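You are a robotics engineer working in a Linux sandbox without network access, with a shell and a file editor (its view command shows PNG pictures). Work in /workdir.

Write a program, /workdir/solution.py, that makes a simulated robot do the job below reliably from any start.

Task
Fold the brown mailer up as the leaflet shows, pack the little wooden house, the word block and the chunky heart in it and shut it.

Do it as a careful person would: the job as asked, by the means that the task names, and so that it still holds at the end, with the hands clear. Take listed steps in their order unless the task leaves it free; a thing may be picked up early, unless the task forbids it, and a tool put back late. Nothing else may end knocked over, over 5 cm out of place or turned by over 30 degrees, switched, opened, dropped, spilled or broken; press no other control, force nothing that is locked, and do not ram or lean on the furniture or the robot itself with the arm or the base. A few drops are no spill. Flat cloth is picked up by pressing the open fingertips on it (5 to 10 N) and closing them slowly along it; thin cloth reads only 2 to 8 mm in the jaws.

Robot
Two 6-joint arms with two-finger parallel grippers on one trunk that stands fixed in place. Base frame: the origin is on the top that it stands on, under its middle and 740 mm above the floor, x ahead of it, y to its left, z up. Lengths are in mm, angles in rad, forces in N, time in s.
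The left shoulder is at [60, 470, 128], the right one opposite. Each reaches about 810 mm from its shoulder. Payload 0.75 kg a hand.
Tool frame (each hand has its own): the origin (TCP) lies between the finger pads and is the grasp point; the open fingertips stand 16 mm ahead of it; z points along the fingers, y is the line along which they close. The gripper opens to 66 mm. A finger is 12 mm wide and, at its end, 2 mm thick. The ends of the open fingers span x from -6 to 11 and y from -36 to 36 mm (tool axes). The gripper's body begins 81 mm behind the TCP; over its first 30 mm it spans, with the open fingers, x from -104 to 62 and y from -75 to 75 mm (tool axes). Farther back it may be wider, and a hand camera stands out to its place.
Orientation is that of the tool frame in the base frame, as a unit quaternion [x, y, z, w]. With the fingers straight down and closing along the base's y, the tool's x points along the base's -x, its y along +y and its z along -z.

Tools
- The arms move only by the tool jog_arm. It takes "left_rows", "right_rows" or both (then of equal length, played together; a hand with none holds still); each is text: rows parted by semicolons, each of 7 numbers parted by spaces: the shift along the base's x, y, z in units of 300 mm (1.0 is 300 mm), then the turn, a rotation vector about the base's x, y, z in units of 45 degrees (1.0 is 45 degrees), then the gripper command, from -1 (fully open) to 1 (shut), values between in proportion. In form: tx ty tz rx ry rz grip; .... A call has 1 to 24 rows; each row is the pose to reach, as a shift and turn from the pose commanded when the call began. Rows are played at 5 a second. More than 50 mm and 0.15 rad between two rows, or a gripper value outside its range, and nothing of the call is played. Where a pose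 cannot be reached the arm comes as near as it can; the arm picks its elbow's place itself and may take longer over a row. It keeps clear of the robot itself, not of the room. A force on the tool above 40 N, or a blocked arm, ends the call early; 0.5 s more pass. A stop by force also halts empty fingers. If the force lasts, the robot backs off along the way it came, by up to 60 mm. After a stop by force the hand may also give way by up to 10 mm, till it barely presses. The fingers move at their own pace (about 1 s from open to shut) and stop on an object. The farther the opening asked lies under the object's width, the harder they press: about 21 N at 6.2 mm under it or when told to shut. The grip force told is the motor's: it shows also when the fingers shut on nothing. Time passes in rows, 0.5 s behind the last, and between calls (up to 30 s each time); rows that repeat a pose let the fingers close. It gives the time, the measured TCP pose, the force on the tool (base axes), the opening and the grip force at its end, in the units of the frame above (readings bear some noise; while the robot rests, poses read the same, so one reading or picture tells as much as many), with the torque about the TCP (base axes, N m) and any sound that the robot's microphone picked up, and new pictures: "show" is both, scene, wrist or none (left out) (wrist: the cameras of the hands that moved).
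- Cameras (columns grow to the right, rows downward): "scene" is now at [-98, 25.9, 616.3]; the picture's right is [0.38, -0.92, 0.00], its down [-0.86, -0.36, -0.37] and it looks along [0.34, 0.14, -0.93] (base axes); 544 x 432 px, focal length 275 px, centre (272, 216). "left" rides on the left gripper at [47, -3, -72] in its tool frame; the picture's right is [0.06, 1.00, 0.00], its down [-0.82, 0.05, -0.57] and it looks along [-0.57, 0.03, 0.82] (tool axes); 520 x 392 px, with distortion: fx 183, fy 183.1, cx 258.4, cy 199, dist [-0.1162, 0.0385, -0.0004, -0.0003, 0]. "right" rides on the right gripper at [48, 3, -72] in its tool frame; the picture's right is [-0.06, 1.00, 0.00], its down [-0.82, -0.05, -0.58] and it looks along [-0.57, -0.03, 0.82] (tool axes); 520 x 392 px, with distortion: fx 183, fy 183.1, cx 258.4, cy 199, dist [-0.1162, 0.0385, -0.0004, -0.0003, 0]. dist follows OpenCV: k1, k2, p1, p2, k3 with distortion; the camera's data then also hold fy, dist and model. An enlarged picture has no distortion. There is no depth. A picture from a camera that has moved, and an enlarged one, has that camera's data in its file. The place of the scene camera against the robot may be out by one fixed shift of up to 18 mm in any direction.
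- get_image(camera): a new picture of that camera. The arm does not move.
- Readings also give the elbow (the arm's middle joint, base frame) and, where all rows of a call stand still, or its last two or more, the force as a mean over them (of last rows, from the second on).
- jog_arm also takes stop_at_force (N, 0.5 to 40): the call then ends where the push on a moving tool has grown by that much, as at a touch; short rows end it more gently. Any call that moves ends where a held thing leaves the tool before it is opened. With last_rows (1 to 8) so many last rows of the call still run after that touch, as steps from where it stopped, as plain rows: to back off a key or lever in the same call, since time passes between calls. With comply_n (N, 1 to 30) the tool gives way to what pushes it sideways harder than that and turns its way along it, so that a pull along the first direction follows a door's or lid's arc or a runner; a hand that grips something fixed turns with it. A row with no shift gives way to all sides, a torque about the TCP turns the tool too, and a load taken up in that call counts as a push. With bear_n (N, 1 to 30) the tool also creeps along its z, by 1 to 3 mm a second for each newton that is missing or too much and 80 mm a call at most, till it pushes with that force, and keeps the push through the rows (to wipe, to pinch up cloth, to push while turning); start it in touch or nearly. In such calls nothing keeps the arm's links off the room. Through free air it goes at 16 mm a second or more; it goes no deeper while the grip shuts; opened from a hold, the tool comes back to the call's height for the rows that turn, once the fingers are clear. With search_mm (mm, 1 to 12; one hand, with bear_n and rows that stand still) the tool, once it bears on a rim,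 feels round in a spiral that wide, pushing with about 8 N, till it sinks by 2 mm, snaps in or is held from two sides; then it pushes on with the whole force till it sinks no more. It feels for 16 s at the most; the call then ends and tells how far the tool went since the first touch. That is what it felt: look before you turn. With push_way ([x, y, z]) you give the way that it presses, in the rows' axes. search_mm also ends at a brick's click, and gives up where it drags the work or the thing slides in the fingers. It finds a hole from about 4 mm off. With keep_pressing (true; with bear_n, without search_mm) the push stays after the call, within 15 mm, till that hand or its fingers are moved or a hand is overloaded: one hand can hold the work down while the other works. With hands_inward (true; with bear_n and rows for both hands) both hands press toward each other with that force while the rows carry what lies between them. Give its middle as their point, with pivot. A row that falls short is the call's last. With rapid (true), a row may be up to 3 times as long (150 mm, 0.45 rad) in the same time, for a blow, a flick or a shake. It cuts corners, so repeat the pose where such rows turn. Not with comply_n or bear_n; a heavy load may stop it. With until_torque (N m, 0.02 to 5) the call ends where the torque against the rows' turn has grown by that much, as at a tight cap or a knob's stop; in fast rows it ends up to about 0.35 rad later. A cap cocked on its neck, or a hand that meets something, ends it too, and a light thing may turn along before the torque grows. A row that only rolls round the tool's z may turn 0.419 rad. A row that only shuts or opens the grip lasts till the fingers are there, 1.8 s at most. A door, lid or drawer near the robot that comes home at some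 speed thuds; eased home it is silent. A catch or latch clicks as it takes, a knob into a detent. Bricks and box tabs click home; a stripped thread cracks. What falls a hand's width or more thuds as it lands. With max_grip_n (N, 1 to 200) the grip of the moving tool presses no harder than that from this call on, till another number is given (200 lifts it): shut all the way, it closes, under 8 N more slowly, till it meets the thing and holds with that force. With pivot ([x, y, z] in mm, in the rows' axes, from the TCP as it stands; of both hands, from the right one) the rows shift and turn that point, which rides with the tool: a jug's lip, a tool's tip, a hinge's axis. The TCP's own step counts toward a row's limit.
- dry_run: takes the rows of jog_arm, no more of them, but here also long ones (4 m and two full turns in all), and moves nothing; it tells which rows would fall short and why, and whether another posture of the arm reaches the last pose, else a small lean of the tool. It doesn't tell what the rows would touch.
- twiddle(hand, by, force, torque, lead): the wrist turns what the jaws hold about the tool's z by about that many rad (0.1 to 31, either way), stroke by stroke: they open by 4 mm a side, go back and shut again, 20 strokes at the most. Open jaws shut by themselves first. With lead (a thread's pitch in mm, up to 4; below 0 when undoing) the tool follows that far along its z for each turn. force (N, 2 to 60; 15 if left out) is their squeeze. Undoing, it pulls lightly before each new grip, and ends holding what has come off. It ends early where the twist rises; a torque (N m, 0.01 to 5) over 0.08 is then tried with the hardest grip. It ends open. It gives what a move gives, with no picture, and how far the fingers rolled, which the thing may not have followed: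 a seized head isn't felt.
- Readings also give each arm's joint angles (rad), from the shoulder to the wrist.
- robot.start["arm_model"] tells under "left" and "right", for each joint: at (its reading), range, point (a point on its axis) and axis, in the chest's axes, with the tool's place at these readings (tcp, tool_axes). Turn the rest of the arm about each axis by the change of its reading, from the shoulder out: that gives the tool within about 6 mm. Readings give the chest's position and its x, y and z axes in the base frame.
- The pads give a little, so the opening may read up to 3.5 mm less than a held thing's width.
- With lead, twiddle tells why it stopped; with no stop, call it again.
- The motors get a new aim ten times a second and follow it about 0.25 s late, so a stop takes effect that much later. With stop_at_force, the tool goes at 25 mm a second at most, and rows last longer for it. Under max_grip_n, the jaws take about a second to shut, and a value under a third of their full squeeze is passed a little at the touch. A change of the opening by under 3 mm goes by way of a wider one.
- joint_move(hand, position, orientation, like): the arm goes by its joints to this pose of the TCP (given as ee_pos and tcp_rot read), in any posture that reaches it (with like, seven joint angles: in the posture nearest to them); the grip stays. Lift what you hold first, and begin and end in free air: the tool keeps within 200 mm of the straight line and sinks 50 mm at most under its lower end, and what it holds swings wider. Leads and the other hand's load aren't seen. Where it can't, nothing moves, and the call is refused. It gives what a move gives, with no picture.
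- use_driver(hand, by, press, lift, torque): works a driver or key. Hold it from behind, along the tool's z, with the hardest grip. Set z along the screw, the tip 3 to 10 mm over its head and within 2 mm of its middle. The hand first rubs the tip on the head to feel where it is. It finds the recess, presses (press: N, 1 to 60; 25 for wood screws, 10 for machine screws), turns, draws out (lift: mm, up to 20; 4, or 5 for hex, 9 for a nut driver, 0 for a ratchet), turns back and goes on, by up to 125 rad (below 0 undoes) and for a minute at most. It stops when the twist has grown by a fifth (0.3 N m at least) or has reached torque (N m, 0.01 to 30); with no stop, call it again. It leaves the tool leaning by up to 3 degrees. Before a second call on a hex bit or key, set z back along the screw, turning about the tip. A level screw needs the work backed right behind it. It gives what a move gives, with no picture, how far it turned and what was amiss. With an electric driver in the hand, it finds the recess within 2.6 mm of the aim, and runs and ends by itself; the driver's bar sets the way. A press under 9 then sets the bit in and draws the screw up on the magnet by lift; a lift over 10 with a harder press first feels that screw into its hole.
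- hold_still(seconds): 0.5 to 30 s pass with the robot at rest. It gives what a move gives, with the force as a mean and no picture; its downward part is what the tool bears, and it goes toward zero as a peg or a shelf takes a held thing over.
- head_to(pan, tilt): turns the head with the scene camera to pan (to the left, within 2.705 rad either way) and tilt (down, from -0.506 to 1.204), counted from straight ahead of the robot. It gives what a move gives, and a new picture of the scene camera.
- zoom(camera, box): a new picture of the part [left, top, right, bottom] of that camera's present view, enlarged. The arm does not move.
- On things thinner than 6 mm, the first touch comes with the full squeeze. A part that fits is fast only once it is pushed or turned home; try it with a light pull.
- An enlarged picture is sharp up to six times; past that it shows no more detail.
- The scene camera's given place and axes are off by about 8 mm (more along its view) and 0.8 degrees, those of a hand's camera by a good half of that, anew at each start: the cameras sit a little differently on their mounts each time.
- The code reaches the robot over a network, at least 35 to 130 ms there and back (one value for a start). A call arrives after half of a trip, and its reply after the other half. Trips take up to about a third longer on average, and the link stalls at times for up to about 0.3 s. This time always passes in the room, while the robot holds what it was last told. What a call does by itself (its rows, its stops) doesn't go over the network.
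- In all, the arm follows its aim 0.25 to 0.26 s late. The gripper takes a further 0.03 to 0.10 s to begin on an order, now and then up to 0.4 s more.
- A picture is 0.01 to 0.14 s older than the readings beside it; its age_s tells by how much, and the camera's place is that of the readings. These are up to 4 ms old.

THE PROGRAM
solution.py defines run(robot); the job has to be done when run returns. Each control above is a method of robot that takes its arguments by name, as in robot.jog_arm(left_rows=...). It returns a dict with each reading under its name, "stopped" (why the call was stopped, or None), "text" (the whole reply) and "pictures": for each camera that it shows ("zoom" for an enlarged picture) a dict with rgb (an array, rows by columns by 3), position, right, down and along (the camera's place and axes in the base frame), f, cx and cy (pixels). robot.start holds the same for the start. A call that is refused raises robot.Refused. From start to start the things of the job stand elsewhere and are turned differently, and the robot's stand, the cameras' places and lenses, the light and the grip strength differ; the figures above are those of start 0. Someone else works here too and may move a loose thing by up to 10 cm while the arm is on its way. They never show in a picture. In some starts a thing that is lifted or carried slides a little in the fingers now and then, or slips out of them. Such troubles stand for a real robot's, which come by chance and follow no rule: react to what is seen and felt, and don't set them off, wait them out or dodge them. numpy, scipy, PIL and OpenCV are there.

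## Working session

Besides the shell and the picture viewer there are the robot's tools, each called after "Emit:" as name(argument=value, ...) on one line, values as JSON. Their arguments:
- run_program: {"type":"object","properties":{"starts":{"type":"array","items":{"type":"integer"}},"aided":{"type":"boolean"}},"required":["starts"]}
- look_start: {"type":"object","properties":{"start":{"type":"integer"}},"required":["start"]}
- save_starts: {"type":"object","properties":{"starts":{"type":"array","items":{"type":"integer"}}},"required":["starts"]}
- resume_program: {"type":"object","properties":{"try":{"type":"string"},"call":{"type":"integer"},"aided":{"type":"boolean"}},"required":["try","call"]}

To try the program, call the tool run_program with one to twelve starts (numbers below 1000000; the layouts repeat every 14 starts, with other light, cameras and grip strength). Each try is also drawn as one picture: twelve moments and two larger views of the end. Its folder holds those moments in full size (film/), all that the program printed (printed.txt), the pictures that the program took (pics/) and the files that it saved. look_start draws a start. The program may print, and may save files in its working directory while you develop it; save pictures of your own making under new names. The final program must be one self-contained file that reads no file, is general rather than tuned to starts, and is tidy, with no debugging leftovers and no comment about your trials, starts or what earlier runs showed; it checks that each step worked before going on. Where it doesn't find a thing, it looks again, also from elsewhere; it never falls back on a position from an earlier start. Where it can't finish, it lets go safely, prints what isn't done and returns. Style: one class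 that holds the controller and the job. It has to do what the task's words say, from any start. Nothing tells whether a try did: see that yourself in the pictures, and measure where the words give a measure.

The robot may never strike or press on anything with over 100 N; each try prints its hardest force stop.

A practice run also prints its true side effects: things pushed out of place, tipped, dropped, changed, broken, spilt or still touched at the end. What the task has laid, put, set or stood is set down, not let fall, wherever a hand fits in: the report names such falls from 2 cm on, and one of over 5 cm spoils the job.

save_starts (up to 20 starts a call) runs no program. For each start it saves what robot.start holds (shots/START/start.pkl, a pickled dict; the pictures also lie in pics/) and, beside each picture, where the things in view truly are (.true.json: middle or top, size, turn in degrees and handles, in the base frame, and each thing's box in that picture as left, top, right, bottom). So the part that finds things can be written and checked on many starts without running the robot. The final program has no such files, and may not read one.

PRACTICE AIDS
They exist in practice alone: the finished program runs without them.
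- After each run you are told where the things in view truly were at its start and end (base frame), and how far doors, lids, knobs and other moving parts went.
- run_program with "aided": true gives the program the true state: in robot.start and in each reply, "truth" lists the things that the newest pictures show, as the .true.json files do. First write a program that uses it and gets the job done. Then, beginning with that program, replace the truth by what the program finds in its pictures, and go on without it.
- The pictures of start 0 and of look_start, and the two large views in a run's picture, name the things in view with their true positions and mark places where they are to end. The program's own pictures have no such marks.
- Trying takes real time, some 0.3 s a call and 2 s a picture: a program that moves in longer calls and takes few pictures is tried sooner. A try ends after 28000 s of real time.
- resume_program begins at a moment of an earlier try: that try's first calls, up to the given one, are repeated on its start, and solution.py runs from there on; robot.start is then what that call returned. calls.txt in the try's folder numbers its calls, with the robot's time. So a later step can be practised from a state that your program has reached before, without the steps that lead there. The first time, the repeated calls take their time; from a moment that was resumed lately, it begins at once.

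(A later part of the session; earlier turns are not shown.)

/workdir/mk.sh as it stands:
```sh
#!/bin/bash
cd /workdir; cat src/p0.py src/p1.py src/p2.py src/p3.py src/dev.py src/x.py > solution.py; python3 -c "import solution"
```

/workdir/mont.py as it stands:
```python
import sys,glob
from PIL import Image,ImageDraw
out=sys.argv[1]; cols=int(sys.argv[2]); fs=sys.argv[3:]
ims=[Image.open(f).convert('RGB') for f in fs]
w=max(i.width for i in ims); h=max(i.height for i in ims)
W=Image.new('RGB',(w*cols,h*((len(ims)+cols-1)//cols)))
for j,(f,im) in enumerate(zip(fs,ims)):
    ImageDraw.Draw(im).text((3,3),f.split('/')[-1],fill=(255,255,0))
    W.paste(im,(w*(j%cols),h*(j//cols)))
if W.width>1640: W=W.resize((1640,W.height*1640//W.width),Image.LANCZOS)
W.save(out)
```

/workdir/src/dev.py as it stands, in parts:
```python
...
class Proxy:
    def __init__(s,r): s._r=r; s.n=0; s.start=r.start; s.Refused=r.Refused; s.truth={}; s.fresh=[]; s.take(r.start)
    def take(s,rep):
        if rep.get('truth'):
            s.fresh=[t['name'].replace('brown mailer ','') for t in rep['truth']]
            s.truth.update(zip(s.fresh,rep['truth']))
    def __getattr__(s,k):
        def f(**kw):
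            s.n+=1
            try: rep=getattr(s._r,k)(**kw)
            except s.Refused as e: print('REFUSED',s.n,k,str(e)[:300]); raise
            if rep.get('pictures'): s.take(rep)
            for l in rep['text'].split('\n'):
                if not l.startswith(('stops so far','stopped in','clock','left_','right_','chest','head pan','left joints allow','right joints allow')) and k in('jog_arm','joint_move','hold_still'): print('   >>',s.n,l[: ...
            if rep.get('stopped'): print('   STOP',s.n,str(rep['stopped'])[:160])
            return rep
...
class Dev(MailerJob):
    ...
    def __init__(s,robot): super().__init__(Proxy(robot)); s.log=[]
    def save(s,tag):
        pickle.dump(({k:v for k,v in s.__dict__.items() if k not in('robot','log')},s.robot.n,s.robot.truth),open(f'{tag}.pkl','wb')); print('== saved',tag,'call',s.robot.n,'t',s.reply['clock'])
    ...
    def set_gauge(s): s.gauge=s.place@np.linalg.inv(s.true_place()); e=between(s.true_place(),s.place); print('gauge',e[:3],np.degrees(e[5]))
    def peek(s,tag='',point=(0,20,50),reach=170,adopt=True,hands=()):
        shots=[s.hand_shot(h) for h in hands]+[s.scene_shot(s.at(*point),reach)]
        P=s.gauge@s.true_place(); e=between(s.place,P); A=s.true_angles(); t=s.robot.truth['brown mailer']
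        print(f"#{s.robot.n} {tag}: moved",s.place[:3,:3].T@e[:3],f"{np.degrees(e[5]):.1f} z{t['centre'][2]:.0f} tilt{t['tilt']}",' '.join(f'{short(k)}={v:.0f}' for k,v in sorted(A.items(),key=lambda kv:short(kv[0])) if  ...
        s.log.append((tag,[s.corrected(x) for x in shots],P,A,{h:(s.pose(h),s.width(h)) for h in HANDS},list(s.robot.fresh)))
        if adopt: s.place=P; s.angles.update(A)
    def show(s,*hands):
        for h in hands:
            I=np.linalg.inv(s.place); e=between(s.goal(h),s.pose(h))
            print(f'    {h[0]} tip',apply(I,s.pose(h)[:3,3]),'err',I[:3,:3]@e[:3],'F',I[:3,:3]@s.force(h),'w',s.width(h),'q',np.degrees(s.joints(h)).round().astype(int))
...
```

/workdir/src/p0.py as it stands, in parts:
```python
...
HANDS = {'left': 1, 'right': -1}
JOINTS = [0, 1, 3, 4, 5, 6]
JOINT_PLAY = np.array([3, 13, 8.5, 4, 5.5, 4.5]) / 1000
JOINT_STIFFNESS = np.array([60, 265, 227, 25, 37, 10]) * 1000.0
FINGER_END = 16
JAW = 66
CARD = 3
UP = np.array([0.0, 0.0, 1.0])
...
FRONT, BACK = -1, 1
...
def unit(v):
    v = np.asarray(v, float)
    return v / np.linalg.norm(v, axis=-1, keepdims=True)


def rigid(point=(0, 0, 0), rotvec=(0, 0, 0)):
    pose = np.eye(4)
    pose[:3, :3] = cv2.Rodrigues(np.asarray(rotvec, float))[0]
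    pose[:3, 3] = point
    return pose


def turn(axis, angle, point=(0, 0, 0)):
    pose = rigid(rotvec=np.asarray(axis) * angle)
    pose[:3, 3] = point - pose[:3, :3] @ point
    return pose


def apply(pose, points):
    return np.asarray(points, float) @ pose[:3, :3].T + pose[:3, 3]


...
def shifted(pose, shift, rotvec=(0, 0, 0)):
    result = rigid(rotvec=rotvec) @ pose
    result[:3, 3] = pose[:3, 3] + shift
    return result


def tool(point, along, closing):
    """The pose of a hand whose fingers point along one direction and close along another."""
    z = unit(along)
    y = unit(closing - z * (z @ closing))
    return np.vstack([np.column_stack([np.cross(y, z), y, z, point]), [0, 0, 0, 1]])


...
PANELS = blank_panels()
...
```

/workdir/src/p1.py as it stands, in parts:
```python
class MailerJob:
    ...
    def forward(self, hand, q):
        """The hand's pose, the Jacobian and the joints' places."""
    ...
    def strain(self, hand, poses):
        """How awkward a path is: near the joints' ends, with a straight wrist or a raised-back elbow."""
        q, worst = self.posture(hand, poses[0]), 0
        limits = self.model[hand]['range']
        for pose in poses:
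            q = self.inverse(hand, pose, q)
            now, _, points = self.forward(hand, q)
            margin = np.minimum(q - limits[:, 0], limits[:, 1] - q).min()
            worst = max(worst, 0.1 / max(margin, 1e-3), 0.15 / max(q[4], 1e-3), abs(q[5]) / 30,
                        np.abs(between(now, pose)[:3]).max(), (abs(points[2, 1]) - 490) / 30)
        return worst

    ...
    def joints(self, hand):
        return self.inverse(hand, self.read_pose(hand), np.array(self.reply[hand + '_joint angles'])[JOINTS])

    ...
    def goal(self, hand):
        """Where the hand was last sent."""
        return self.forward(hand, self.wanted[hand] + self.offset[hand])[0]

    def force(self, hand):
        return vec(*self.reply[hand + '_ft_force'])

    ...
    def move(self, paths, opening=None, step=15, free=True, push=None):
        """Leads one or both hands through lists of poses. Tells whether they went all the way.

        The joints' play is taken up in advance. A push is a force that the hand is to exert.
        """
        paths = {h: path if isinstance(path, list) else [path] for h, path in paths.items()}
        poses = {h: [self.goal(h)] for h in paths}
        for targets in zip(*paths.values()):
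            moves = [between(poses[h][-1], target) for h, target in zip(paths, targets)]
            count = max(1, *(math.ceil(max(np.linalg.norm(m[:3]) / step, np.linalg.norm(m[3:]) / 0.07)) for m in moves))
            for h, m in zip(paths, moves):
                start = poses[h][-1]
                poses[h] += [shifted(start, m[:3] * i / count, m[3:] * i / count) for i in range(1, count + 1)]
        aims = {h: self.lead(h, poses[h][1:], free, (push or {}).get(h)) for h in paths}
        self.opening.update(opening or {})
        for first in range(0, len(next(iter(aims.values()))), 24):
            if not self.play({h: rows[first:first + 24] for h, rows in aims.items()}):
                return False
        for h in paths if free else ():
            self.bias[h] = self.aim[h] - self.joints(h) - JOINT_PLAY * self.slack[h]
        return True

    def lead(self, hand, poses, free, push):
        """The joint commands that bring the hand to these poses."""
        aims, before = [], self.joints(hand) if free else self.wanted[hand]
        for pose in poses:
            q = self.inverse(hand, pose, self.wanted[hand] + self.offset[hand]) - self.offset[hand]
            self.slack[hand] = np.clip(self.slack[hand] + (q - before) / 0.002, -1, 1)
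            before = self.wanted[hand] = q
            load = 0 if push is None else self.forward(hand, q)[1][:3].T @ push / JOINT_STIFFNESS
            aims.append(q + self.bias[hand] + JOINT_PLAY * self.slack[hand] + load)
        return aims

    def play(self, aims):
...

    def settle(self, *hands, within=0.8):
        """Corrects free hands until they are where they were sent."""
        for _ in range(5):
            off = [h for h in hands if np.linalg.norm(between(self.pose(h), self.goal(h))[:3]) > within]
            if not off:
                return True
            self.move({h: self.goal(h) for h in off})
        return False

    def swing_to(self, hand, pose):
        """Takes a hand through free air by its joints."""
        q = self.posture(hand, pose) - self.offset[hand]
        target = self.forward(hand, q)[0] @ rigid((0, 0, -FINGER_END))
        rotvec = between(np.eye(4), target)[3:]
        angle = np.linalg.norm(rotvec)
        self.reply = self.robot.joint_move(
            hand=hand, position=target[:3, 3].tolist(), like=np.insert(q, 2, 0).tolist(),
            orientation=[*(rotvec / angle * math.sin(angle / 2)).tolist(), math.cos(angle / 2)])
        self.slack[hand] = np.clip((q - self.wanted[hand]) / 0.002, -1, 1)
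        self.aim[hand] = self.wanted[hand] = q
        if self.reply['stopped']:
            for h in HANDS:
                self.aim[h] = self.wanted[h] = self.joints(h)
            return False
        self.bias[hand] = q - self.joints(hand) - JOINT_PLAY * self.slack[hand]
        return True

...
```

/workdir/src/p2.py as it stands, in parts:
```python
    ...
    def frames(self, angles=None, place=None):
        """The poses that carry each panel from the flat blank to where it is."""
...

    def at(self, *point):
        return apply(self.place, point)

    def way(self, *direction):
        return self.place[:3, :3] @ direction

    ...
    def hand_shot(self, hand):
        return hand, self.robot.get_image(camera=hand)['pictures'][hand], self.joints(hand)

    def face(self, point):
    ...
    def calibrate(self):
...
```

```bash
cd /workdir; python3 - <<'E'
import re
def sub(f,a,b):
    s=open(f).read(); assert s.count(a)==1,(f,a,s.count(a)); open(f,'w').write(s.replace(a,b))
sub('src/p0.py','''JOINT_PLAY = np.array([3, 13, 8.5, 4, 5.5, 4.5]) / 1000
JOINT_STIFFNESS = np.array([60, 265, 227, 25, 37, 10]) * 1000.0
''','''JOINT_PLAY = np.array([2.8, 8.5, 7.5, 3, 4.5, 2.8]) / 1e3
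JOINT_PLAY_BY_LOAD = np.array([0, 10, 0, 0, 0, 0]) / 1e6
JOINT_SAG_BY_LOAD = np.array([0, 25, 12, 85, 70, 0]) / 1e6
JOINT_STIFFNESS = np.array([80, 400, 350, 30, 55, 15]) * 1e3
''')
sub('src/p1.py','''            self.bias[h] = self.aim[h] - self.joints(h) - JOINT_PLAY * self.slack[h]
''','''            self.bias[h] += 0.6 * (self.wanted[h] - self.joints(h))
''')
sub('src/p1.py','''            self.slack[hand] = np.clip(self.slack[hand] + (q - before) / 0.002, -1, 1)
            before = self.wanted[hand] = q
            load = 0 if push is None else self.forward(hand, q)[1][:3].T @ push / JOINT_STIFFNESS
            aims.append(q + self.bias[hand] + JOINT_PLAY * self.slack[hand] + load)
        return aims
''','''            aims.append(self.allow_for(hand, q, q - before, push(pose) if callable(push) else push))
            before = q
        return aims

    def allow_for(self, hand, q, change, push=None):
        """The command under which the joints come to rest at q, for all their sag and play."""
        pose, jacobian, points = self.forward(hand, q)
        weights = ((points[1] + points[2]) / 2, (points[2] + points[4]) / 2, apply(pose, (0, 0, -130)))
        load = np.array([sum(np.cross(UP, weight - points[i]) @ jacobian[3:, i] for weight in weights[i // 2:])
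                         for i in range(6)])
        self.slack[hand] = np.clip(self.slack[hand] + change / 0.005, -1, 1)
        self.wanted[hand] = q
        aim = q + self.bias[hand] - JOINT_SAG_BY_LOAD * load + (JOINT_PLAY + JOINT_PLAY_BY_LOAD * abs(load)) * self.slack[hand]
        return aim if push is None else aim + jacobian[:3].T @ push / JOINT_STIFFNESS
''')
sub('src/p1.py','''        target = self.forward(hand, q)[0] @ rigid((0, 0, -FINGER_END))
        rotvec''','''        self.bias[hand] = np.zeros(6)
        q = self.allow_for(hand, q, q - self.wanted[hand])
        target = self.forward(hand, q)[0] @ rigid((0, 0, -FINGER_END))
        rotvec''')
sub('src/p1.py','''        self.slack[hand] = np.clip((q - self.wanted[hand]) / 0.002, -1, 1)
        self.aim[hand] = self.wanted[hand] = q
''','''        self.aim[hand] = q
''')
sub('src/p1.py','''        self.bias[hand] = q - self.joints(hand) - JOINT_PLAY * self.slack[hand]
''','')
sub('src/p1.py','within=0.8','within=1.5')
sub('src/p1.py','for _ in range(5):\n            off','for _ in range(3):\n            off')
sub('src/p1.py','0.15 / max(q[4], 1e-3),','0.15 / max(q[4], 1e-3), 0.35 / max(q[2], 1e-3),')
sub('src/p2.py','''        return hand, self.robot.get_image(camera=hand)['pictures'][hand], self.joints(hand)
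''','''        self.reply = self.robot.hold_still(seconds=0.5)
        return hand, self.robot.get_image(camera=hand)['pictures'][hand], self.joints(hand)
''')
sub('src/p2.py','''    def at(self, *point):''','''    def on_panel(self, name, angle, reach, along=0, off=0):
        """A point on a panel's outer face, or off it, when the panel stands at this angle."""
        panel = PANELS[name]
        point = panel['crease'] + panel['out'] * reach + np.abs(panel['axis']) * along - UP * (CARD / 2 + off)
        return apply(self.frames({name: angle})[name], point)

    def at(self, *point):''')
E
cat > ed.py <<'E'
def sub(f,a,b):
    f='/workdir/src/'+f; s=open(f).read(); assert s.count(a)==1,(f,a,s.count(a)); open(f,'w').write(s.replace(a,b))
E
cat > src/p3.py <<'E'
    # Moves that the folds are made of

    def note(self, *a):
        print(*a)

    def side_of(self, hand):
        """The side of the mailer that faces this hand's arm."""
        return HANDS[hand] if self.place[1, 0] > 0 else -HANDS[hand]

    def hand_for(self, side):
        return next(h for h in HANDS if self.side_of(h) == side)

    @staticmethod
    def other(hand):
        return next(h for h in HANDS if h != hand)

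    def easier(self, hand, path):
        """The path as it is, or with the two fingers in each other's place."""
        return min(path, [pose @ turn(UP, np.pi) for pose in path], key=lambda p: self.strain(hand, p))

    def arrive(self, hand, pose, opening, rise=70):
        """Comes down on a pose from free air."""
        above = shifted(pose, UP * rise)
        self.swing_to(hand, shifted(pose, UP * max(rise, 130 - pose[2, 3])))
        self.move({hand: [above, pose]}, {hand: opening})
        self.settle(hand)

    def press(self, hand, force):
        """Lowers a hand from just above a surface until it bears on it. Tells how far it sank."""
        start, free = self.goal(hand), self.force(hand)[2]
        for depth in range(3, 45, 3):
            self.move({hand: shifted(start, -UP * depth)}, free=False)
            if self.force(hand)[2] - free > force and self.pose(hand)[2, 3] - self.goal(hand)[2, 3] > 2:
                break
        return start[2, 3] - self.pose(hand)[2, 3]

    def hold_floor(self, hand, x, y, force=16):
        side = self.side_of(hand)
        pose, = self.easier(hand, [tool(self.at(x, y, CARD + 8), self.way(-0.45 * side, -0.1, -1), self.way(1, 0, 0))])
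        self.arrive(hand, pose, 0)
        self.press(hand, force)

    def rise(self, hand, height=130):
        pose = self.goal(hand)
        self.move({hand: shifted(pose, UP * max(0, height - pose[2, 3]))})

    def scoop(self, hand, name, length, along, angle, push=6, opening=36):
        """Raises a flat panel by its cut edge: one fingertip bears on the edge and lifts it."""
        out = self.way(*PANELS[name]['out'])
        pointing, closing = -out * 0.42 - UP * 0.91, -out * 0.91 + UP * 0.42
        crease = self.on_panel(name, 0, 0, along)
        arc = [(0, length + 8, -7), (0, length + 8, 0), (0, length, 0), *((a, length, 0) for a in (8, 16, 24, 32)),
               (42, length - 8, 0), (52, length - 14, 0), *((a, length - 15, 0) for a in np.linspace(60, angle, 8))]
        path = self.easier(hand, [tool(self.on_panel(name, a, r, along, off) + closing * opening / 2, pointing, closing)
                                  for a, r, off in arc])
        self.arrive(hand, path[0], opening); self.show(hand)
        sank = self.press(hand, 1); self.show(hand); self.note('sank', sank)
        low = (self.pose(hand)[2, 3] - path[1][2, 3]) * UP
        path = [shifted(p, low) for p in path]
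        def toward(pose):
            return push * unit(crease - (pose[:3, 3] - closing * opening / 2))
        self.move({hand: path[2]}, step=3, free=False, push={hand: -out * push - UP * 2}); self.show(hand, self.other(hand)); self.peek('push', adopt=False)
        for p in path[3:7]:
            self.move({hand: p}, step=3, free=False, push={hand: toward}); self.show(hand); self.peek('lift', adopt=False)
        self.move({hand: path[7:10]}, step=4, free=False); self.show(hand); self.peek('under', adopt=False)
        self.move({hand: path[10:]}, step=6); self.show(hand); self.peek('over', adopt=False)
        self.move({hand: path[:9:-1]}, step=10); self.show(hand); self.peek('back', adopt=False)
E
cat > src/x.py <<'E'
def experiment(j):
    j.calibrate(); j.peek('cal',adopt=False); j.set_gauge(); j.save('cal')
    hand=min(HANDS,key=lambda h:np.linalg.norm(j.at(0,-200,0)-j.model[h]['point'][1])); s=j.side_of(hand); o=j.other(hand)
    j.hold_floor(o,s*5,25); j.show(o); j.peek('held')
    j.scoop(hand,('wall',FRONT),57.2,s*25,112)
    j.rise(hand); j.peek('up'); j.save('front')
E
./mk.sh
```

```text
(no output)
```

Emit:
run_program(starts=[2], aided=true)

```text
start 2: the program ran to its end; ended at 104 s after 90 calls; force stops 0; side effects: mailer is still touched; picture: runs/019_start2/film.png
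truly, at the start (base frame, mm): brown mailer middle [222.0, -42.0, 2.0], turned 91.0 degrees; little wooden house middle [217.0, 343.0, 13.0], turned -102.0 degrees; brown mailer inside top [218.0, -42.0, 3.0], turned 91.0 degrees; word block middle [209.0, 264.0, 13.0], turned 169.0 degrees; chunky heart middle [225.0, 424.0, 13.0], turned -178.0 degrees; brown mailer front wall middle [303.0, -41.0, 2.0], turned to 0.0 degrees (shut 90.0, open 0.0); brown mailer right front ear middle [300.0, 70.0, 2.0], turned to -0.0 degrees (shut 90.0, open 0.0); brown mailer right outer wall middle [221.0, 78.0, 2.0], turned to -0.0 degrees (shut 90.0, open 0.0); brown mailer right wall top middle [220.0, 110.0, 2.0], turned to 0.0 degrees (shut 90.0, open 0.0); brown mailer right inner wall middle [220.0, 141.0, 2.0], turned to 0.0 degrees (shut 90.0, open 0.0); brown mailer left front ear middle [303.0, -151.0, 2.0], turned to -0.0 degrees (shut 90.0, open 0.0); brown mailer back wall middle [141.0, -43.0, 2.0], turned to -0.0 degrees (shut 90.0, open 0.0); brown mailer right back ear middle [141.0, 68.0, 2.0], turned to 0.0 degrees (shut 90.0, open 0.0); brown mailer left outer wall middle [224.0, -161.0, 2.0], turned to -0.0 degrees (shut 90.0, open 0.0); brown mailer left wall top middle [224.0, -193.0, 2.0], turned to 0.0 degrees (shut 90.0, open 0.0); brown mailer left back ear middle [144.0, -153.0, 2.0], turned to 0.0 degrees (shut 90.0, open 0.0)
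truly, at the end (base frame, mm): brown mailer middle [222.0, -49.0, 2.0], turned 90.0 degrees; little wooden house middle [217.0, 343.0, 13.0], turned -102.0 degrees; brown mailer inside top [218.0, -49.0, 3.0], turned 90.0 degrees; word block middle [209.0, 264.0, 13.0], turned 169.0 degrees; chunky heart middle [225.0, 424.0, 13.0], turned -178.0 degrees; brown mailer back wall middle [141.0, -49.0, 2.0], turned to -0.0 degrees (shut 90.0, open 0.0); brown mailer front wall middle [303.0, -50.0, 3.0], turned to 2.6 degrees (shut 90.0, open 0.0); brown mailer right back ear middle [143.0, 61.0, 2.0], turned to 0.1 degrees (shut 90.0, open 0.0); brown mailer right outer wall middle [222.0, 70.0, 2.0], turned to 0.1 degrees (shut 90.0, open 0.0); brown mailer left back ear middle [142.0, -160.0, 2.0], turned to 0.2 degrees (shut 90.0, open 0.0); brown mailer left outer wall middle [222.0, -169.0, 2.0], turned to 0.1 degrees (shut 90.0, open 0.0); brown mailer lid middle [61.0, -49.0, 2.0], turned to 0.1 degrees (shut 90.0, open 0.0); brown mailer right wall top middle [222.0, 102.0, 2.0], turned to -0.0 degrees (shut 90.0, open 0.0); brown mailer right front ear middle [302.0, 61.0, 3.0], turned to 0.1 degrees (shut 90.0, open 0.0); brown mailer left front ear middle [301.0, -160.0, 3.0], turned to -0.0 degrees (shut 90.0, open 0.0); brown mailer left wall top middle [222.0, -201.0, 2.0], turned to -0.0 degrees (shut 90.0, open 0.0)
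truly, parts that move: brown mailer front wall turns from 90 (shut) to 0 (open) degrees: 0 at the start, 0 to 19.6 on the way, 2.6 at the end; brown mailer right front ear turns from 90 (shut) to 0 (open) degrees: -0 at the start, -0 to 0.1 on the way, 0.1 at the end; brown mailer right outer wall turns from 90 (shut) to 0 (open) degrees: -0 at the start, -0 to 0.2 on the way, 0.1 at the end; brown mailer right wall top turns from 90 (shut) to 0 (open) degrees: 0 at the start, 0 to 0 on the way, -0 at the end; brown mailer right inner wall turns from 90 (shut) to 0 (open) degrees: 0 at the start, 0 to 0 on the way, 0 at the end; brown mailer left front ear turns from 90 (shut) to 0 (open) degrees: -0 at the start, -0 to -0 on the way, -0 at the end; brown mailer back wall turns from 90 (shut) to 0 (open) degrees: -0 at the start, -0 to 1.7 on the way, -0 at the end; brown mailer right back ear turns from 90 (shut) to 0 (open) degrees: 0 at the start, 0 to 0.1 on the way, 0.1 at the end
[('s', 449), ('l', 304), ('l', 248), ('l', 236), ('l', 228), ('l', 280), ('l', 231), ('l', 243), ('r', 311), ('r', 225), ('r', 252), ('r', 222), ('r', 206), ('r', 278), ('r', 206), ('r', 233)]
[0.3 0.4 0.6 0.5 0.6 0.7 0.5 0.5 0.4 0.4 0.5 0.6 0.9 0.8 0.5 0.5]
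#53 cal: moved [-0.7 -3.5  0. ] 0.4 z2 tilt0 
gauge [-3.6  0.7  0. ] -0.4248310549692372
== saved cal call 53 t 62.2
    l tip [-10.6  24.    3.4] err [-5.6 -1.  16.4] F [ 4.3  1.5 16.9] w 0.0 q [74 27 96  6 29 70]
#67 held: moved [-5.6 -1.7  0. ] -0.0 z2 tilt0 
    r tip [ -25.  -100.9   15.3] err [-0.   0.4  0.8] F [ 0.8 -1.   2.2] w 36.0 q [ 49  43  66  18  86 132]
    r tip [ -25.3 -101.1    8.1] err [-0.3  0.2  2.6] F [ 0.8 -2.4  9.2] w 35.6 q [ 49  43  67  18  86 132]
sank 6.442737943831645
    r tip [-23.1 -91.1   8.9] err [1.9 2.2 0.8] F [  6.6 -17.    0.6] w 37.1 q [ 50  42  68  19  85 132]
    l tip [-5.5 26.2  3.4] err [-6.2 -0.5 16.4] F [ 3.   3.1 16.6] w 0.0 q [74 27 97  6 29 70]
#74 push: moved [-0.6  0.2  0. ] -0.3 z2 tilt0 
    r tip [-23.8 -89.3  13.6] err [ 1.2  3.7 -2.5] F [-1.4 -8.9 -3.6] w 37.2 q [ 50  42  68  19  86 133]
#76 lift: moved [-1.4  1.4  0. ] -0.5 z2 tilt0 FW=3
    r tip [-24.1 -88.4  20.2] err [ 0.9  3.2 -3.7] F [-1.  -8.9 -5. ] w 37.2 q [ 50  42  68  19  87 134]
#78 lift: moved [-1.4  1.6  0. ] -0.7 z2 tilt0 FW=9
    r tip [-24.1 -87.1  26.3] err [ 0.9  1.8 -5.2] F [  3.7 -12.2  -4.5] w 37.1 q [ 50  41  68  19  88 134]
#80 lift: moved [-1.4  1.6  0. ] -0.7 z2 tilt1 FW=14
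    r tip [-24.6 -84.3  34.5] err [ 0.4  1.1 -4.1] F [  7.1 -15.7  -3.4] w 37.2 q [ 50  40  68  19  88 135]
#82 lift: moved [-1.6  2.   0. ] -0.7 z3 tilt2 BW=2 FW=20
    r tip [-32.4 -71.8  30.9] err [ -7.3 -13.3 -14.5] F [ 7.6 -6.  -1. ] w 36.0 q [ 51  37  74  18  85 135]
#84 under: moved [-1.6  2.   0. ] -0.7 z2 tilt0 FW=3
    r tip [-31.1 -34.8  34.7] err [ -6.1 -13.1 -14.6] F [ 7.6 -5.7 -2. ] w 36.0 q [ 54  32  81  19  81 138]
#86 over: moved [-1.6  2.   0. ] -0.7 z2 tilt0 FW=3
    r tip [-26.7 -59.8  45.2] err [-1.7 -6.1 -2.8] F [-6.5  4.8 -0.7] w 36.0 q [ 52  35  75  19  85 136]
#88 back: moved [-1.6  2.   0. ] -0.7 z2 tilt0 FW=3
#90 up: moved [-1.6  2.   0. ] -0.7 z2 tilt0 FW=3
== saved front call 90 t 104.1
```

```bash
cd /workdir; cat > last.sh <<'E'
#!/bin/bash
# last.sh run n cols [skip]: montage of the last n pictures
cd /workdir; python3 mont.py v/a.png ${3:-3} $(ls runs/$1/pics/*.png | head -n -${4:-0} | tail -$2)
E
chmod +x last.sh; ./last.sh 019_start2 9 3 1
```

```text
(no output)
```

View /workdir/v/a.png

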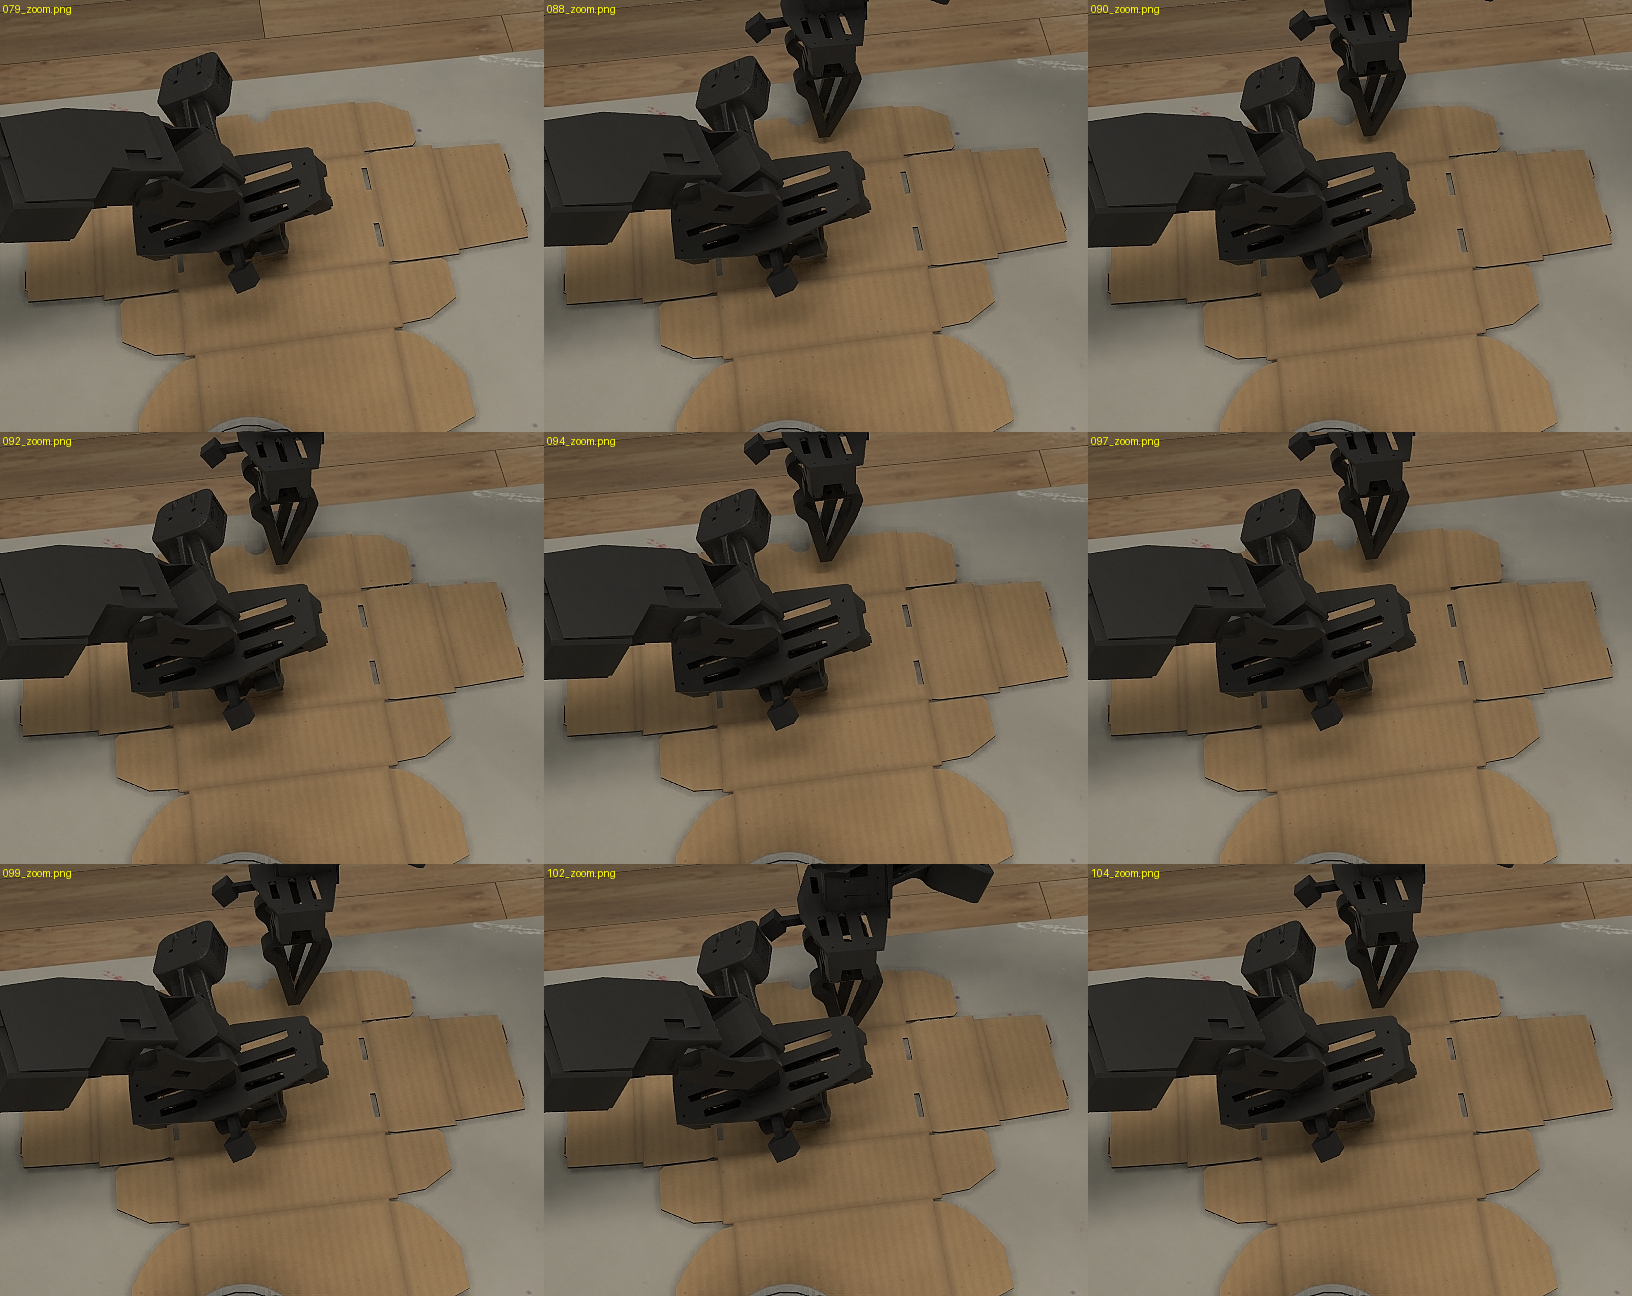

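```bash
cd /workdir; python3 - <<'E'
from ed import sub
sub('dev.py',"            if rep.get('pictures'): s.take(rep)\n","            open('replies.txt','a').write(f'--- {s.n} {k} {kw}\\n'+rep['text']+'\\n')\n            if rep.get('pictures'): s.take(rep)\n")
E
sed -i "s/    j.calibrate().*/    j.load('019_start2\/cal')/" src/x.py; ./mk.sh
```

```text
(no output)
```

Emit:
resume_program(try="runs/019_start2", call=53, aided=true)

```text
start 2: the program crashed; ended at 67 s after 0 calls; force stops 0; side effects: none; picture: runs/020_start2/film.png
truly, at the start (base frame, mm): brown mailer middle [222.0, -42.0, 2.0], turned 91.0 degrees; little wooden house middle [217.0, 343.0, 13.0], turned -102.0 degrees; brown mailer inside top [218.0, -42.0, 3.0], turned 91.0 degrees; word block middle [209.0, 264.0, 13.0], turned 169.0 degrees; chunky heart middle [225.0, 424.0, 13.0], turned -178.0 degrees; brown mailer front wall middle [303.0, -41.0, 2.0], turned to 0.0 degrees (shut 90.0, open 0.0); brown mailer right front ear middle [300.0, 70.0, 2.0], turned to -0.0 degrees (shut 90.0, open 0.0); brown mailer right outer wall middle [221.0, 78.0, 2.0], turned to -0.0 degrees (shut 90.0, open 0.0); brown mailer right wall top middle [220.0, 110.0, 2.0], turned to 0.0 degrees (shut 90.0, open 0.0); brown mailer right inner wall middle [220.0, 141.0, 2.0], turned to 0.0 degrees (shut 90.0, open 0.0); brown mailer left front ear middle [303.0, -151.0, 2.0], turned to -0.0 degrees (shut 90.0, open 0.0); brown mailer back wall middle [141.0, -43.0, 2.0], turned to -0.0 degrees (shut 90.0, open 0.0); brown mailer right back ear middle [141.0, 68.0, 2.0], turned to 0.0 degrees (shut 90.0, open 0.0); brown mailer left outer wall middle [224.0, -161.0, 2.0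], turned to -0.0 degrees (shut 90.0, open 0.0); brown mailer left wall top middle [224.0, -193.0, 2.0], turned to 0.0 degrees (shut 90.0, open 0.0); brown mailer left back ear middle [144.0, -153.0, 2.0], turned to 0.0 degrees (shut 90.0, open 0.0)
truly, at the end (base frame, mm): brown mailer middle [222.0, -42.0, 2.0], turned 91.0 degrees; little wooden house middle [217.0, 343.0, 13.0], turned -102.0 degrees; brown mailer inside top [218.0, -42.0, 3.0], turned 91.0 degrees; word block middle [209.0, 264.0, 13.0], turned 169.0 degrees; chunky heart middle [225.0, 424.0, 13.0], turned -178.0 degrees; order tray middle [217.0, 343.0, 8.0], turned 174.0 degrees; brown mailer left inner wall middle [224.0, -224.0, 2.0], turned to 0.0 degrees (shut 90.0, open 0.0); brown mailer left wall top middle [224.0, -193.0, 2.0], turned to 0.0 degrees (shut 90.0, open 0.0); brown mailer left outer wall middle [224.0, -161.0, 2.0], turned to -0.0 degrees (shut 90.0, open 0.0); brown mailer left front ear middle [303.0, -151.0, 2.0], turned to -0.0 degrees (shut 90.0, open 0.0); brown mailer right inner wall middle [220.0, 141.0, 2.0], turned to 0.0 degrees (shut 90.0, open 0.0); brown mailer left back ear middle [144.0, -153.0, 2.0], turned to 0.0 degrees (shut 90.0, open 0.0); brown mailer right wall top middle [220.0, 110.0, 2.0], turned to 0.0 degrees (shut 90.0, open 0.0); brown mailer right outer wall middle [221.0, 78.0, 2.0], turned to -0.0 degrees (shut 90.0, open 0.0); brown mailer right front ear middle [300.0, 70.0, 2.0], turned to -0.0 degrees (shut 90.0, open 0.0); brown mailer left lid wing middle [63.0, -144.0, 2.0], turned to 0.0 degrees (shut 90.0, open 0.0)
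truly, parts that move: brown mailer front wall turns from 90 (shut) to 0 (open) degrees: 0 at the start, 0 to 0 on the way, 0 at the end; brown mailer right front ear turns from 90 (shut) to 0 (open) degrees: -0 at the start, -0 to -0 on the way, -0 at the end; brown mailer right outer wall turns from 90 (shut) to 0 (open) degrees: -0 at the start, -0 to -0 on the way, -0 at the end; brown mailer right wall top turns from 90 (shut) to 0 (open) degrees: 0 at the start, 0 to 0 on the way, 0 at the end; brown mailer right inner wall turns from 90 (shut) to 0 (open) degrees: 0 at the start, 0 to 0 on the way, 0 at the end; brown mailer left front ear turns from 90 (shut) to 0 (open) degrees: -0 at the start, -0 to -0 on the way, -0 at the end; brown mailer back wall turns from 90 (shut) to 0 (open) degrees: -0 at the start, -0 to -0 on the way, -0 at the end; brown mailer right back ear turns from 90 (shut) to 0 (open) degrees: 0 at the start, 0 to 0 on the way, 0 at the end
Traceback (most recent call last):
  File "solution.py", line 660, in run
    j=Dev(robot)
  File "solution.py", line 633, in __init__
    def __init__(s,robot): super().__init__(Proxy(robot)); s.log=[]
                           ~~~~~~~~~~~~~~~~^^^^^^^^^^^^^^
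  File "solution.py", line 191, in __init__
    self.view = robot.start['pictures']['scene']
                ~~~~~~~~~~~~~~~~~~~~~~~^^^^^^^^^
KeyError: 'scene'
```

```bash
cd /workdir; awk '/^--- 81 /,/^--- 84 /' runs/020_start2/replies.txt | cut -c1-900
```

```text
awk: fatal: cannot open file `runs/020_start2/replies.txt' for reading: No such file or directory
```

```bash
cd /workdir; python3 - <<'E'
from ed import sub
sub('dev.py',"    def __init__(s,robot): super().__init__(Proxy(robot)); s.log=[]","""    def __init__(s,robot):
        s.log=[]; s.robot=Proxy(robot)
        if 'scene' in robot.start.get('pictures',{}) and robot.start['clock']<1: super().__init__(s.robot)""")
E
./mk.sh
```

```text
(no output)
```

Emit:
resume_program(try="runs/019_start2", call=53, aided=true)

```text
start 2: the program ran to its end; ended at 105 s after 38 calls; force stops 0; side effects: mailer is still touched; picture: runs/021_start2/film.png
truly, at the start (base frame, mm): brown mailer middle [222.0, -42.0, 2.0], turned 91.0 degrees; little wooden house middle [217.0, 343.0, 13.0], turned -102.0 degrees; brown mailer inside top [218.0, -42.0, 3.0], turned 91.0 degrees; word block middle [209.0, 264.0, 13.0], turned 169.0 degrees; chunky heart middle [225.0, 424.0, 13.0], turned -178.0 degrees; brown mailer front wall middle [303.0, -41.0, 2.0], turned to 0.0 degrees (shut 90.0, open 0.0); brown mailer right front ear middle [300.0, 70.0, 2.0], turned to -0.0 degrees (shut 90.0, open 0.0); brown mailer right outer wall middle [221.0, 78.0, 2.0], turned to -0.0 degrees (shut 90.0, open 0.0); brown mailer right wall top middle [220.0, 110.0, 2.0], turned to 0.0 degrees (shut 90.0, open 0.0); brown mailer right inner wall middle [220.0, 141.0, 2.0], turned to 0.0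 degrees (shut 90.0, open 0.0); brown mailer left front ear middle [303.0, -151.0, 2.0], turned to -0.0 degrees (shut 90.0, open 0.0); brown mailer back wall middle [141.0, -43.0, 2.0], turned to -0.0 degrees (shut 90.0, open 0.0); brown mailer right back ear middle [141.0, 68.0, 2.0], turned to 0.0 degrees (shut 90.0, open 0.0); brown mailer left outer wall middle [224.0, -161.0, 2.0], turned to -0.0 degrees (shut 90.0, open 0.0); brown mailer left wall top middle [224.0, -193.0, 2.0], turned to 0.0 degrees (shut 90.0, open 0.0); brown mailer left back ear middle [144.0, -153.0, 2.0], turned to 0.0 degrees (shut 90.0, open 0.0)
truly, at the end (base frame, mm): brown mailer middle [221.0, -49.0, 2.0], turned 90.0 degrees; little wooden house middle [217.0, 343.0, 13.0], turned -102.0 degrees; brown mailer inside top [217.0, -49.0, 3.0], turned 90.0 degrees; word block middle [209.0, 264.0, 13.0], turned 169.0 degrees; chunky heart middle [225.0, 424.0, 13.0], turned -178.0 degrees; brown mailer back wall middle [140.0, -49.0, 2.0], turned to 0.1 degrees (shut 90.0, open 0.0); brown mailer front wall middle [302.0, -49.0, 2.0], turned to -0.0 degrees (shut 90.0, open 0.0); brown mailer right outer wall middle [221.0, 70.0, 2.0], turned to 0.4 degrees (shut 90.0, open 0.0); brown mailer left outer wall middle [221.0, -169.0, 2.0], turned to 0.0 degrees (shut 90.0, open 0.0); brown mailer right back ear middle [141.0, 61.0, 2.0], turned to 0.0 degrees (shut 90.0, open 0.0); brown mailer left back ear middle [141.0, -160.0, 2.0], turned to 0.1 degrees (shut 90.0, open 0.0); brown mailer lid middle [61.0, -49.0, 2.0], turned to -0.1 degrees (shut 90.0, open 0.0); brown mailer right front ear middle [301.0, 61.0, 2.0], turned to 0.0 degrees (shut 90.0, open 0.0); brown mailer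 left front ear middle [301.0, -160.0, 2.0], turned to 0.1 degrees (shut 90.0, open 0.0); brown mailer right wall top middle [221.0, 102.0, 2.0], turned to -0.0 degrees (shut 90.0, open 0.0); brown mailer left wall top middle [221.0, -201.0, 2.0], turned to -0.0 degrees (shut 90.0, open 0.0)
truly, parts that move: brown mailer front wall turns from 90 (shut) to 0 (open) degrees: 0 at the start, 0 to 3.2 on the way, -0 at the end; brown mailer right front ear turns from 90 (shut) to 0 (open) degrees: -0 at the start, -0 to -0 on the way, 0 at the end; brown mailer right outer wall turns from 90 (shut) to 0 (open) degrees: -0 at the start, -0 to 0.4 on the way, 0.4 at the end; brown mailer right wall top turns from 90 (shut) to 0 (open) degrees: 0 at the start, 0 to 0 on the way, -0 at the end; brown mailer right inner wall turns from 90 (shut) to 0 (open) degrees: 0 at the start, 0 to 0 on the way, 0 at the end; brown mailer left front ear turns from 90 (shut) to 0 (open) degrees: -0 at the start, -0 to 0.1 on the way, 0.1 at the end; brown mailer back wall turns from 90 (shut) to 0 (open) degrees: -0 at the start, -0 to 0.2 on the way, 0.1 at the end; brown mailer right back ear turns from 90 (shut) to 0 (open) degrees: 0 at the start, 0 to 0 on the way, 0 at the end
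    l tip [-12.5  21.7   3.6] err [-7.5 -3.3 19.6] F [ 4.4  2.6 19.4] w 0.0 q [73 28 96  5 29 70]
#68 held: moved [-5.6 -1.1  0. ] -0.0 z2 tilt0 
    r tip [ -24.9 -100.2   15.5] err [0.1 1.1 0.9] F [-0.4  0.3  2.3] w 36.2 q [ 49  43  66  18  86 132]
    r tip [ -24.7 -101.2    8.1] err [0.3 0.1 2.6] F [ 3.3 -3.2 12.7] w 34.8 q [ 49  43  67  18  86 132]
sank 6.415822847290315
    r tip [-22.3 -90.9   8.6] err [2.7 2.5 0.5] F [  7.6 -15.3   0.8] w 37.4 q [ 50  42  68  19  85 133]
    l tip [-7.5 23.5  3.6] err [-8.1 -2.6 19.6] F [ 1.5  2.6 17.7] w 0.0 q [74 28 96  6 28 70]
#75 push: moved [-0.8  0.6  0. ] -0.3 z2 tilt0 
    r tip [-23.8 -88.5  13.8] err [ 1.2  4.5 -2.3] F [ 0.9 -9.5 -4.2] w 37.5 q [ 50  42  68  19  86 133]
#77 lift: moved [-1.4  2.   0. ] -0.7 z2 tilt0 FW=3
    r tip [-16.8 -77.7  23.2] err [ 8.3 13.8 -0.8] F [ 7.4 -5.2 -1.4] w 36.1 q [ 51  41  68  19  87 134]
#79 lift: moved [-1.4  2.4  0. ] -0.7 z2 tilt0 
    r tip [-17.3 -74.6  29.2] err [ 7.7 14.4 -2.3] F [ 5.4 -4.  -2.4] w 36.1 q [ 51  41  68  19  88 134]
#81 lift: moved [-1.4  2.4  0. ] -0.7 z2 tilt0 
    r tip [-20.2 -70.8  34.6] err [ 4.8 14.6 -4. ] F [ 7.6 -6.2 -2.3] w 36.1 q [ 52  39  69  19  88 134]
#83 lift: moved [-1.4  2.   0. ] -0.7 z2 tilt0 
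    r tip [-25.2 -58.8  41.8] err [-0.2 -0.2 -3.7] F [ 7.3 -6.3 -0.6] w 36.1 q [ 53  36  74  19  85 136]
#85 under: moved [-1.4  2.   0. ] -0.7 z2 tilt0 
    r tip [-27.5 -29.4  46.8] err [-2.5 -7.7 -2.6] F [  6.2 -11.4  -0.3] w 36.1 q [ 55  31  81  20  81 139]
#87 over: moved [-1.4  2.   0. ] -0.7 z2 tilt0 
    r tip [-23.1 -50.1  49.5] err [2.  3.6 1.5] F [-6.   4.5  0. ] w 36.1 q [ 53  34  75  19  85 136]
#89 back: moved [-1.4  2.   0. ] -0.7 z2 tilt0 
#91 up: moved [-1.6  2.   0. ] -0.7 z2 tilt0 
== saved front call 91 t 104.7
```

```bash
cd /workdir; awk '/^--- 81 /,/^--- 84 /' runs/021_start2/replies.txt | cut -c1-900
```

```text
--- 81 zoom {'camera': 'scene', 'box': [183, 147, 360, 287]}
3.07 times; it has an f, cx and cy of its own
--- 82 jog_arm {'right_rows': '-0.00465 -0.00325 0.00438 -0.00363 0.00181 -0.00067 -0.09091;-0.00905 -0.00638 0.00895 -0.00706 0.00339 -0.00142 -0.09091;-0.01327 -0.00944 0.01364 -0.01035 0.00477 -0.00222 -0.09091'}
clock: 95.9
left_ee_pos: [201.9, -44.4, 21.7]
left_tcp_rot: [-0.006, 0.971, -0.237, 0.044]
left_ft_force: [-2.4, 3.8, 20.0]
left_wrist_torque: [0.05, 0.17, -0.07]
left_width: 0.0
left_grip_force: 24.5
left_joint angles: [1.285, 0.482, 0.0, 1.682, 0.101, 0.494, 1.216]
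left_elbow: [114.3, 287.4, 364.1]
right_ee_pos: [299.7, -62.1, 46.7]
right_tcp_rot: [0.667, 0.713, -0.148, -0.158]
right_ft_force: [6.2, 7.6, -2.3]
right_wrist_torque: [0.07, -0.1, -0.05]
right_width: 36.1
right_grip_force: 0.0
right_joint angles: [0.899, 0.688, 0.0, 1.204, 0.339, 1.534, 2.34]
right_elbow: [205.0, -283.8, 322.3]
right joints allow a turn about the tool's z of: [0.698, -5.411]
chest position: [0.1, -0.1, 127.9]
chest axes: [[1.0, 0.0, 0.0001], [0.0, 1.0, 0.0], [-0.0001, 0.0, 1.0]]
head pan, tilt: [-0.134, 1.105]
--- 83 zoom {'camera': 'scene', 'box': [183, 147, 360, 287]}
3.07 times; it has an f, cx and cy of its own
--- 84 jog_arm {'right_rows': '0.04018 -0.01886 0.00571 0.00664 -0.03304 -0.03248 -0.09091;0.03178 -0.01648 0.00708 0.01112 -0.03566 -0.03456 -0.09091;0.02161 -0.01639 0.00906 0.01157 -0.03478 -0.03479 -0.09091;0.01169 -0.01653 0.01093 0.01163 -0.03440 -0.03482 -0.09091;0.00068 -0.01667 0.01191 0.01168 -0.03398 -0.03486 -0.09091;-0.01033 -0.01680 0.01289 0.01174 -0.03356 -0.03490 -0.09091;-0.02134 -0.01693 0.01389 0.01181 -0.03314 -0.03493 -0.09091;-0.03051 -0.01710 0.01796 0.01189 -0.03276 -0.03497 -0.09091;-0.03967 -0.01729 0.02204 0.01197 -0.03238 -0.03501 -0.09091'}
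```

```bash
cd /workdir; python3 - <<'E'
from ed import sub
sub('dev.py',"('stops so far','stopped in','clock'","('stops so far','clock'")
sub('p3.py','''        start, free = self.goal(hand), self.force(hand)[2]
        for depth in range(3, 45, 3):
            self.move({hand: shifted(start, -UP * depth)}, free=False)
            if self.force(hand)[2] - free > force and self.pose(hand)[2, 3] - self.goal(hand)[2, 3] > 2:
                break
        return start[2, 3] - self.pose(hand)[2, 3]
''','''        start, free = self.goal(hand), self.force(hand)[2]
        low = shifted(start, -UP * gap)
        for push in np.linspace(0, 2 * force, 9):
            self.move({hand: low}, step=3, free=False, push={hand: -UP * push})
            if self.force(hand)[2] - free > force:
                break
        return start[2, 3] - self.pose(hand)[2, 3]
''')
sub('p3.py','def press(self, hand, force):','def press(self, hand, force, gap=9):')
E
cat > src/x.py <<'E'
def experiment(j):
    j.load('019_start2/cal'); self=j
    hand=min(HANDS,key=lambda h:np.linalg.norm(j.at(0,-200,0)-j.model[h]['point'][1])); s=j.side_of(hand); o=j.other(hand)
    j.hold_floor(o,-s*15,0); j.show(o); j.peek('held')
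    name,length,along,opening=('wall',FRONT),57.2,s*25,36
    first=True
    for pitch in (50,65,80,90):
      for push,step,down in ((3,3,2),(6,3,2),(10,3,2),(6,8,2),(6,3,10),(3,8,6)):
        out = self.way(*PANELS[name]['out']); c,sn=math.cos(math.radians(pitch)),math.sin(math.radians(pitch))
        pointing, closing = -out * c - UP * sn, -out * sn + UP * c
        crease = self.on_panel(name, 0, 0, along)
        arc = [(0, length + 7, -7), (0, length + 7, 0), (0, length, 0), *((a, length, 0) for a in (8, 16))]
        path = self.easier(hand, [tool(self.on_panel(name, a, r, along, off) + closing * opening / 2, pointing, closing) for a, r, off in arc])
        if first: self.arrive(hand, path[0], opening); first=False
        else: self.move({hand:[shifted(path[0],UP*10),path[0]]}); self.settle(hand)
        self.move({hand: shifted(path[1],-UP*2)}, step=3, free=False, push={hand: - UP * down})
        low = (self.pose(hand)[2, 3] - path[1][2, 3]) * UP
        path = [shifted(p, low) for p in path]
        def toward(pose): return push * unit(crease - (pose[:3, 3] - closing * opening / 2))
        self.move({hand: path[2]}, step=3, free=False, push={hand: -out * push - UP * down}); f=self.place[:3,:3].T@self.force(hand); z0=self.pose(hand)[2,3]
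        self.move({hand: path[3:]}, step=step, free=False, push={hand: toward}); f2=self.place[:3,:3].T@self.force(hand)
        j.peek(f'pitch {pitch} push {push} step {step} down {down} low {low[2]:.1f} dz {z0-path[2][2,3]:.1f} F {f} {f2} rise {self.pose(hand)[2,3]-z0:.1f}'); j.angles[name]=0
        self.move({hand:shifted(j.goal(hand),out*15)})
E
./mk.sh
```

```text
(no output)
```

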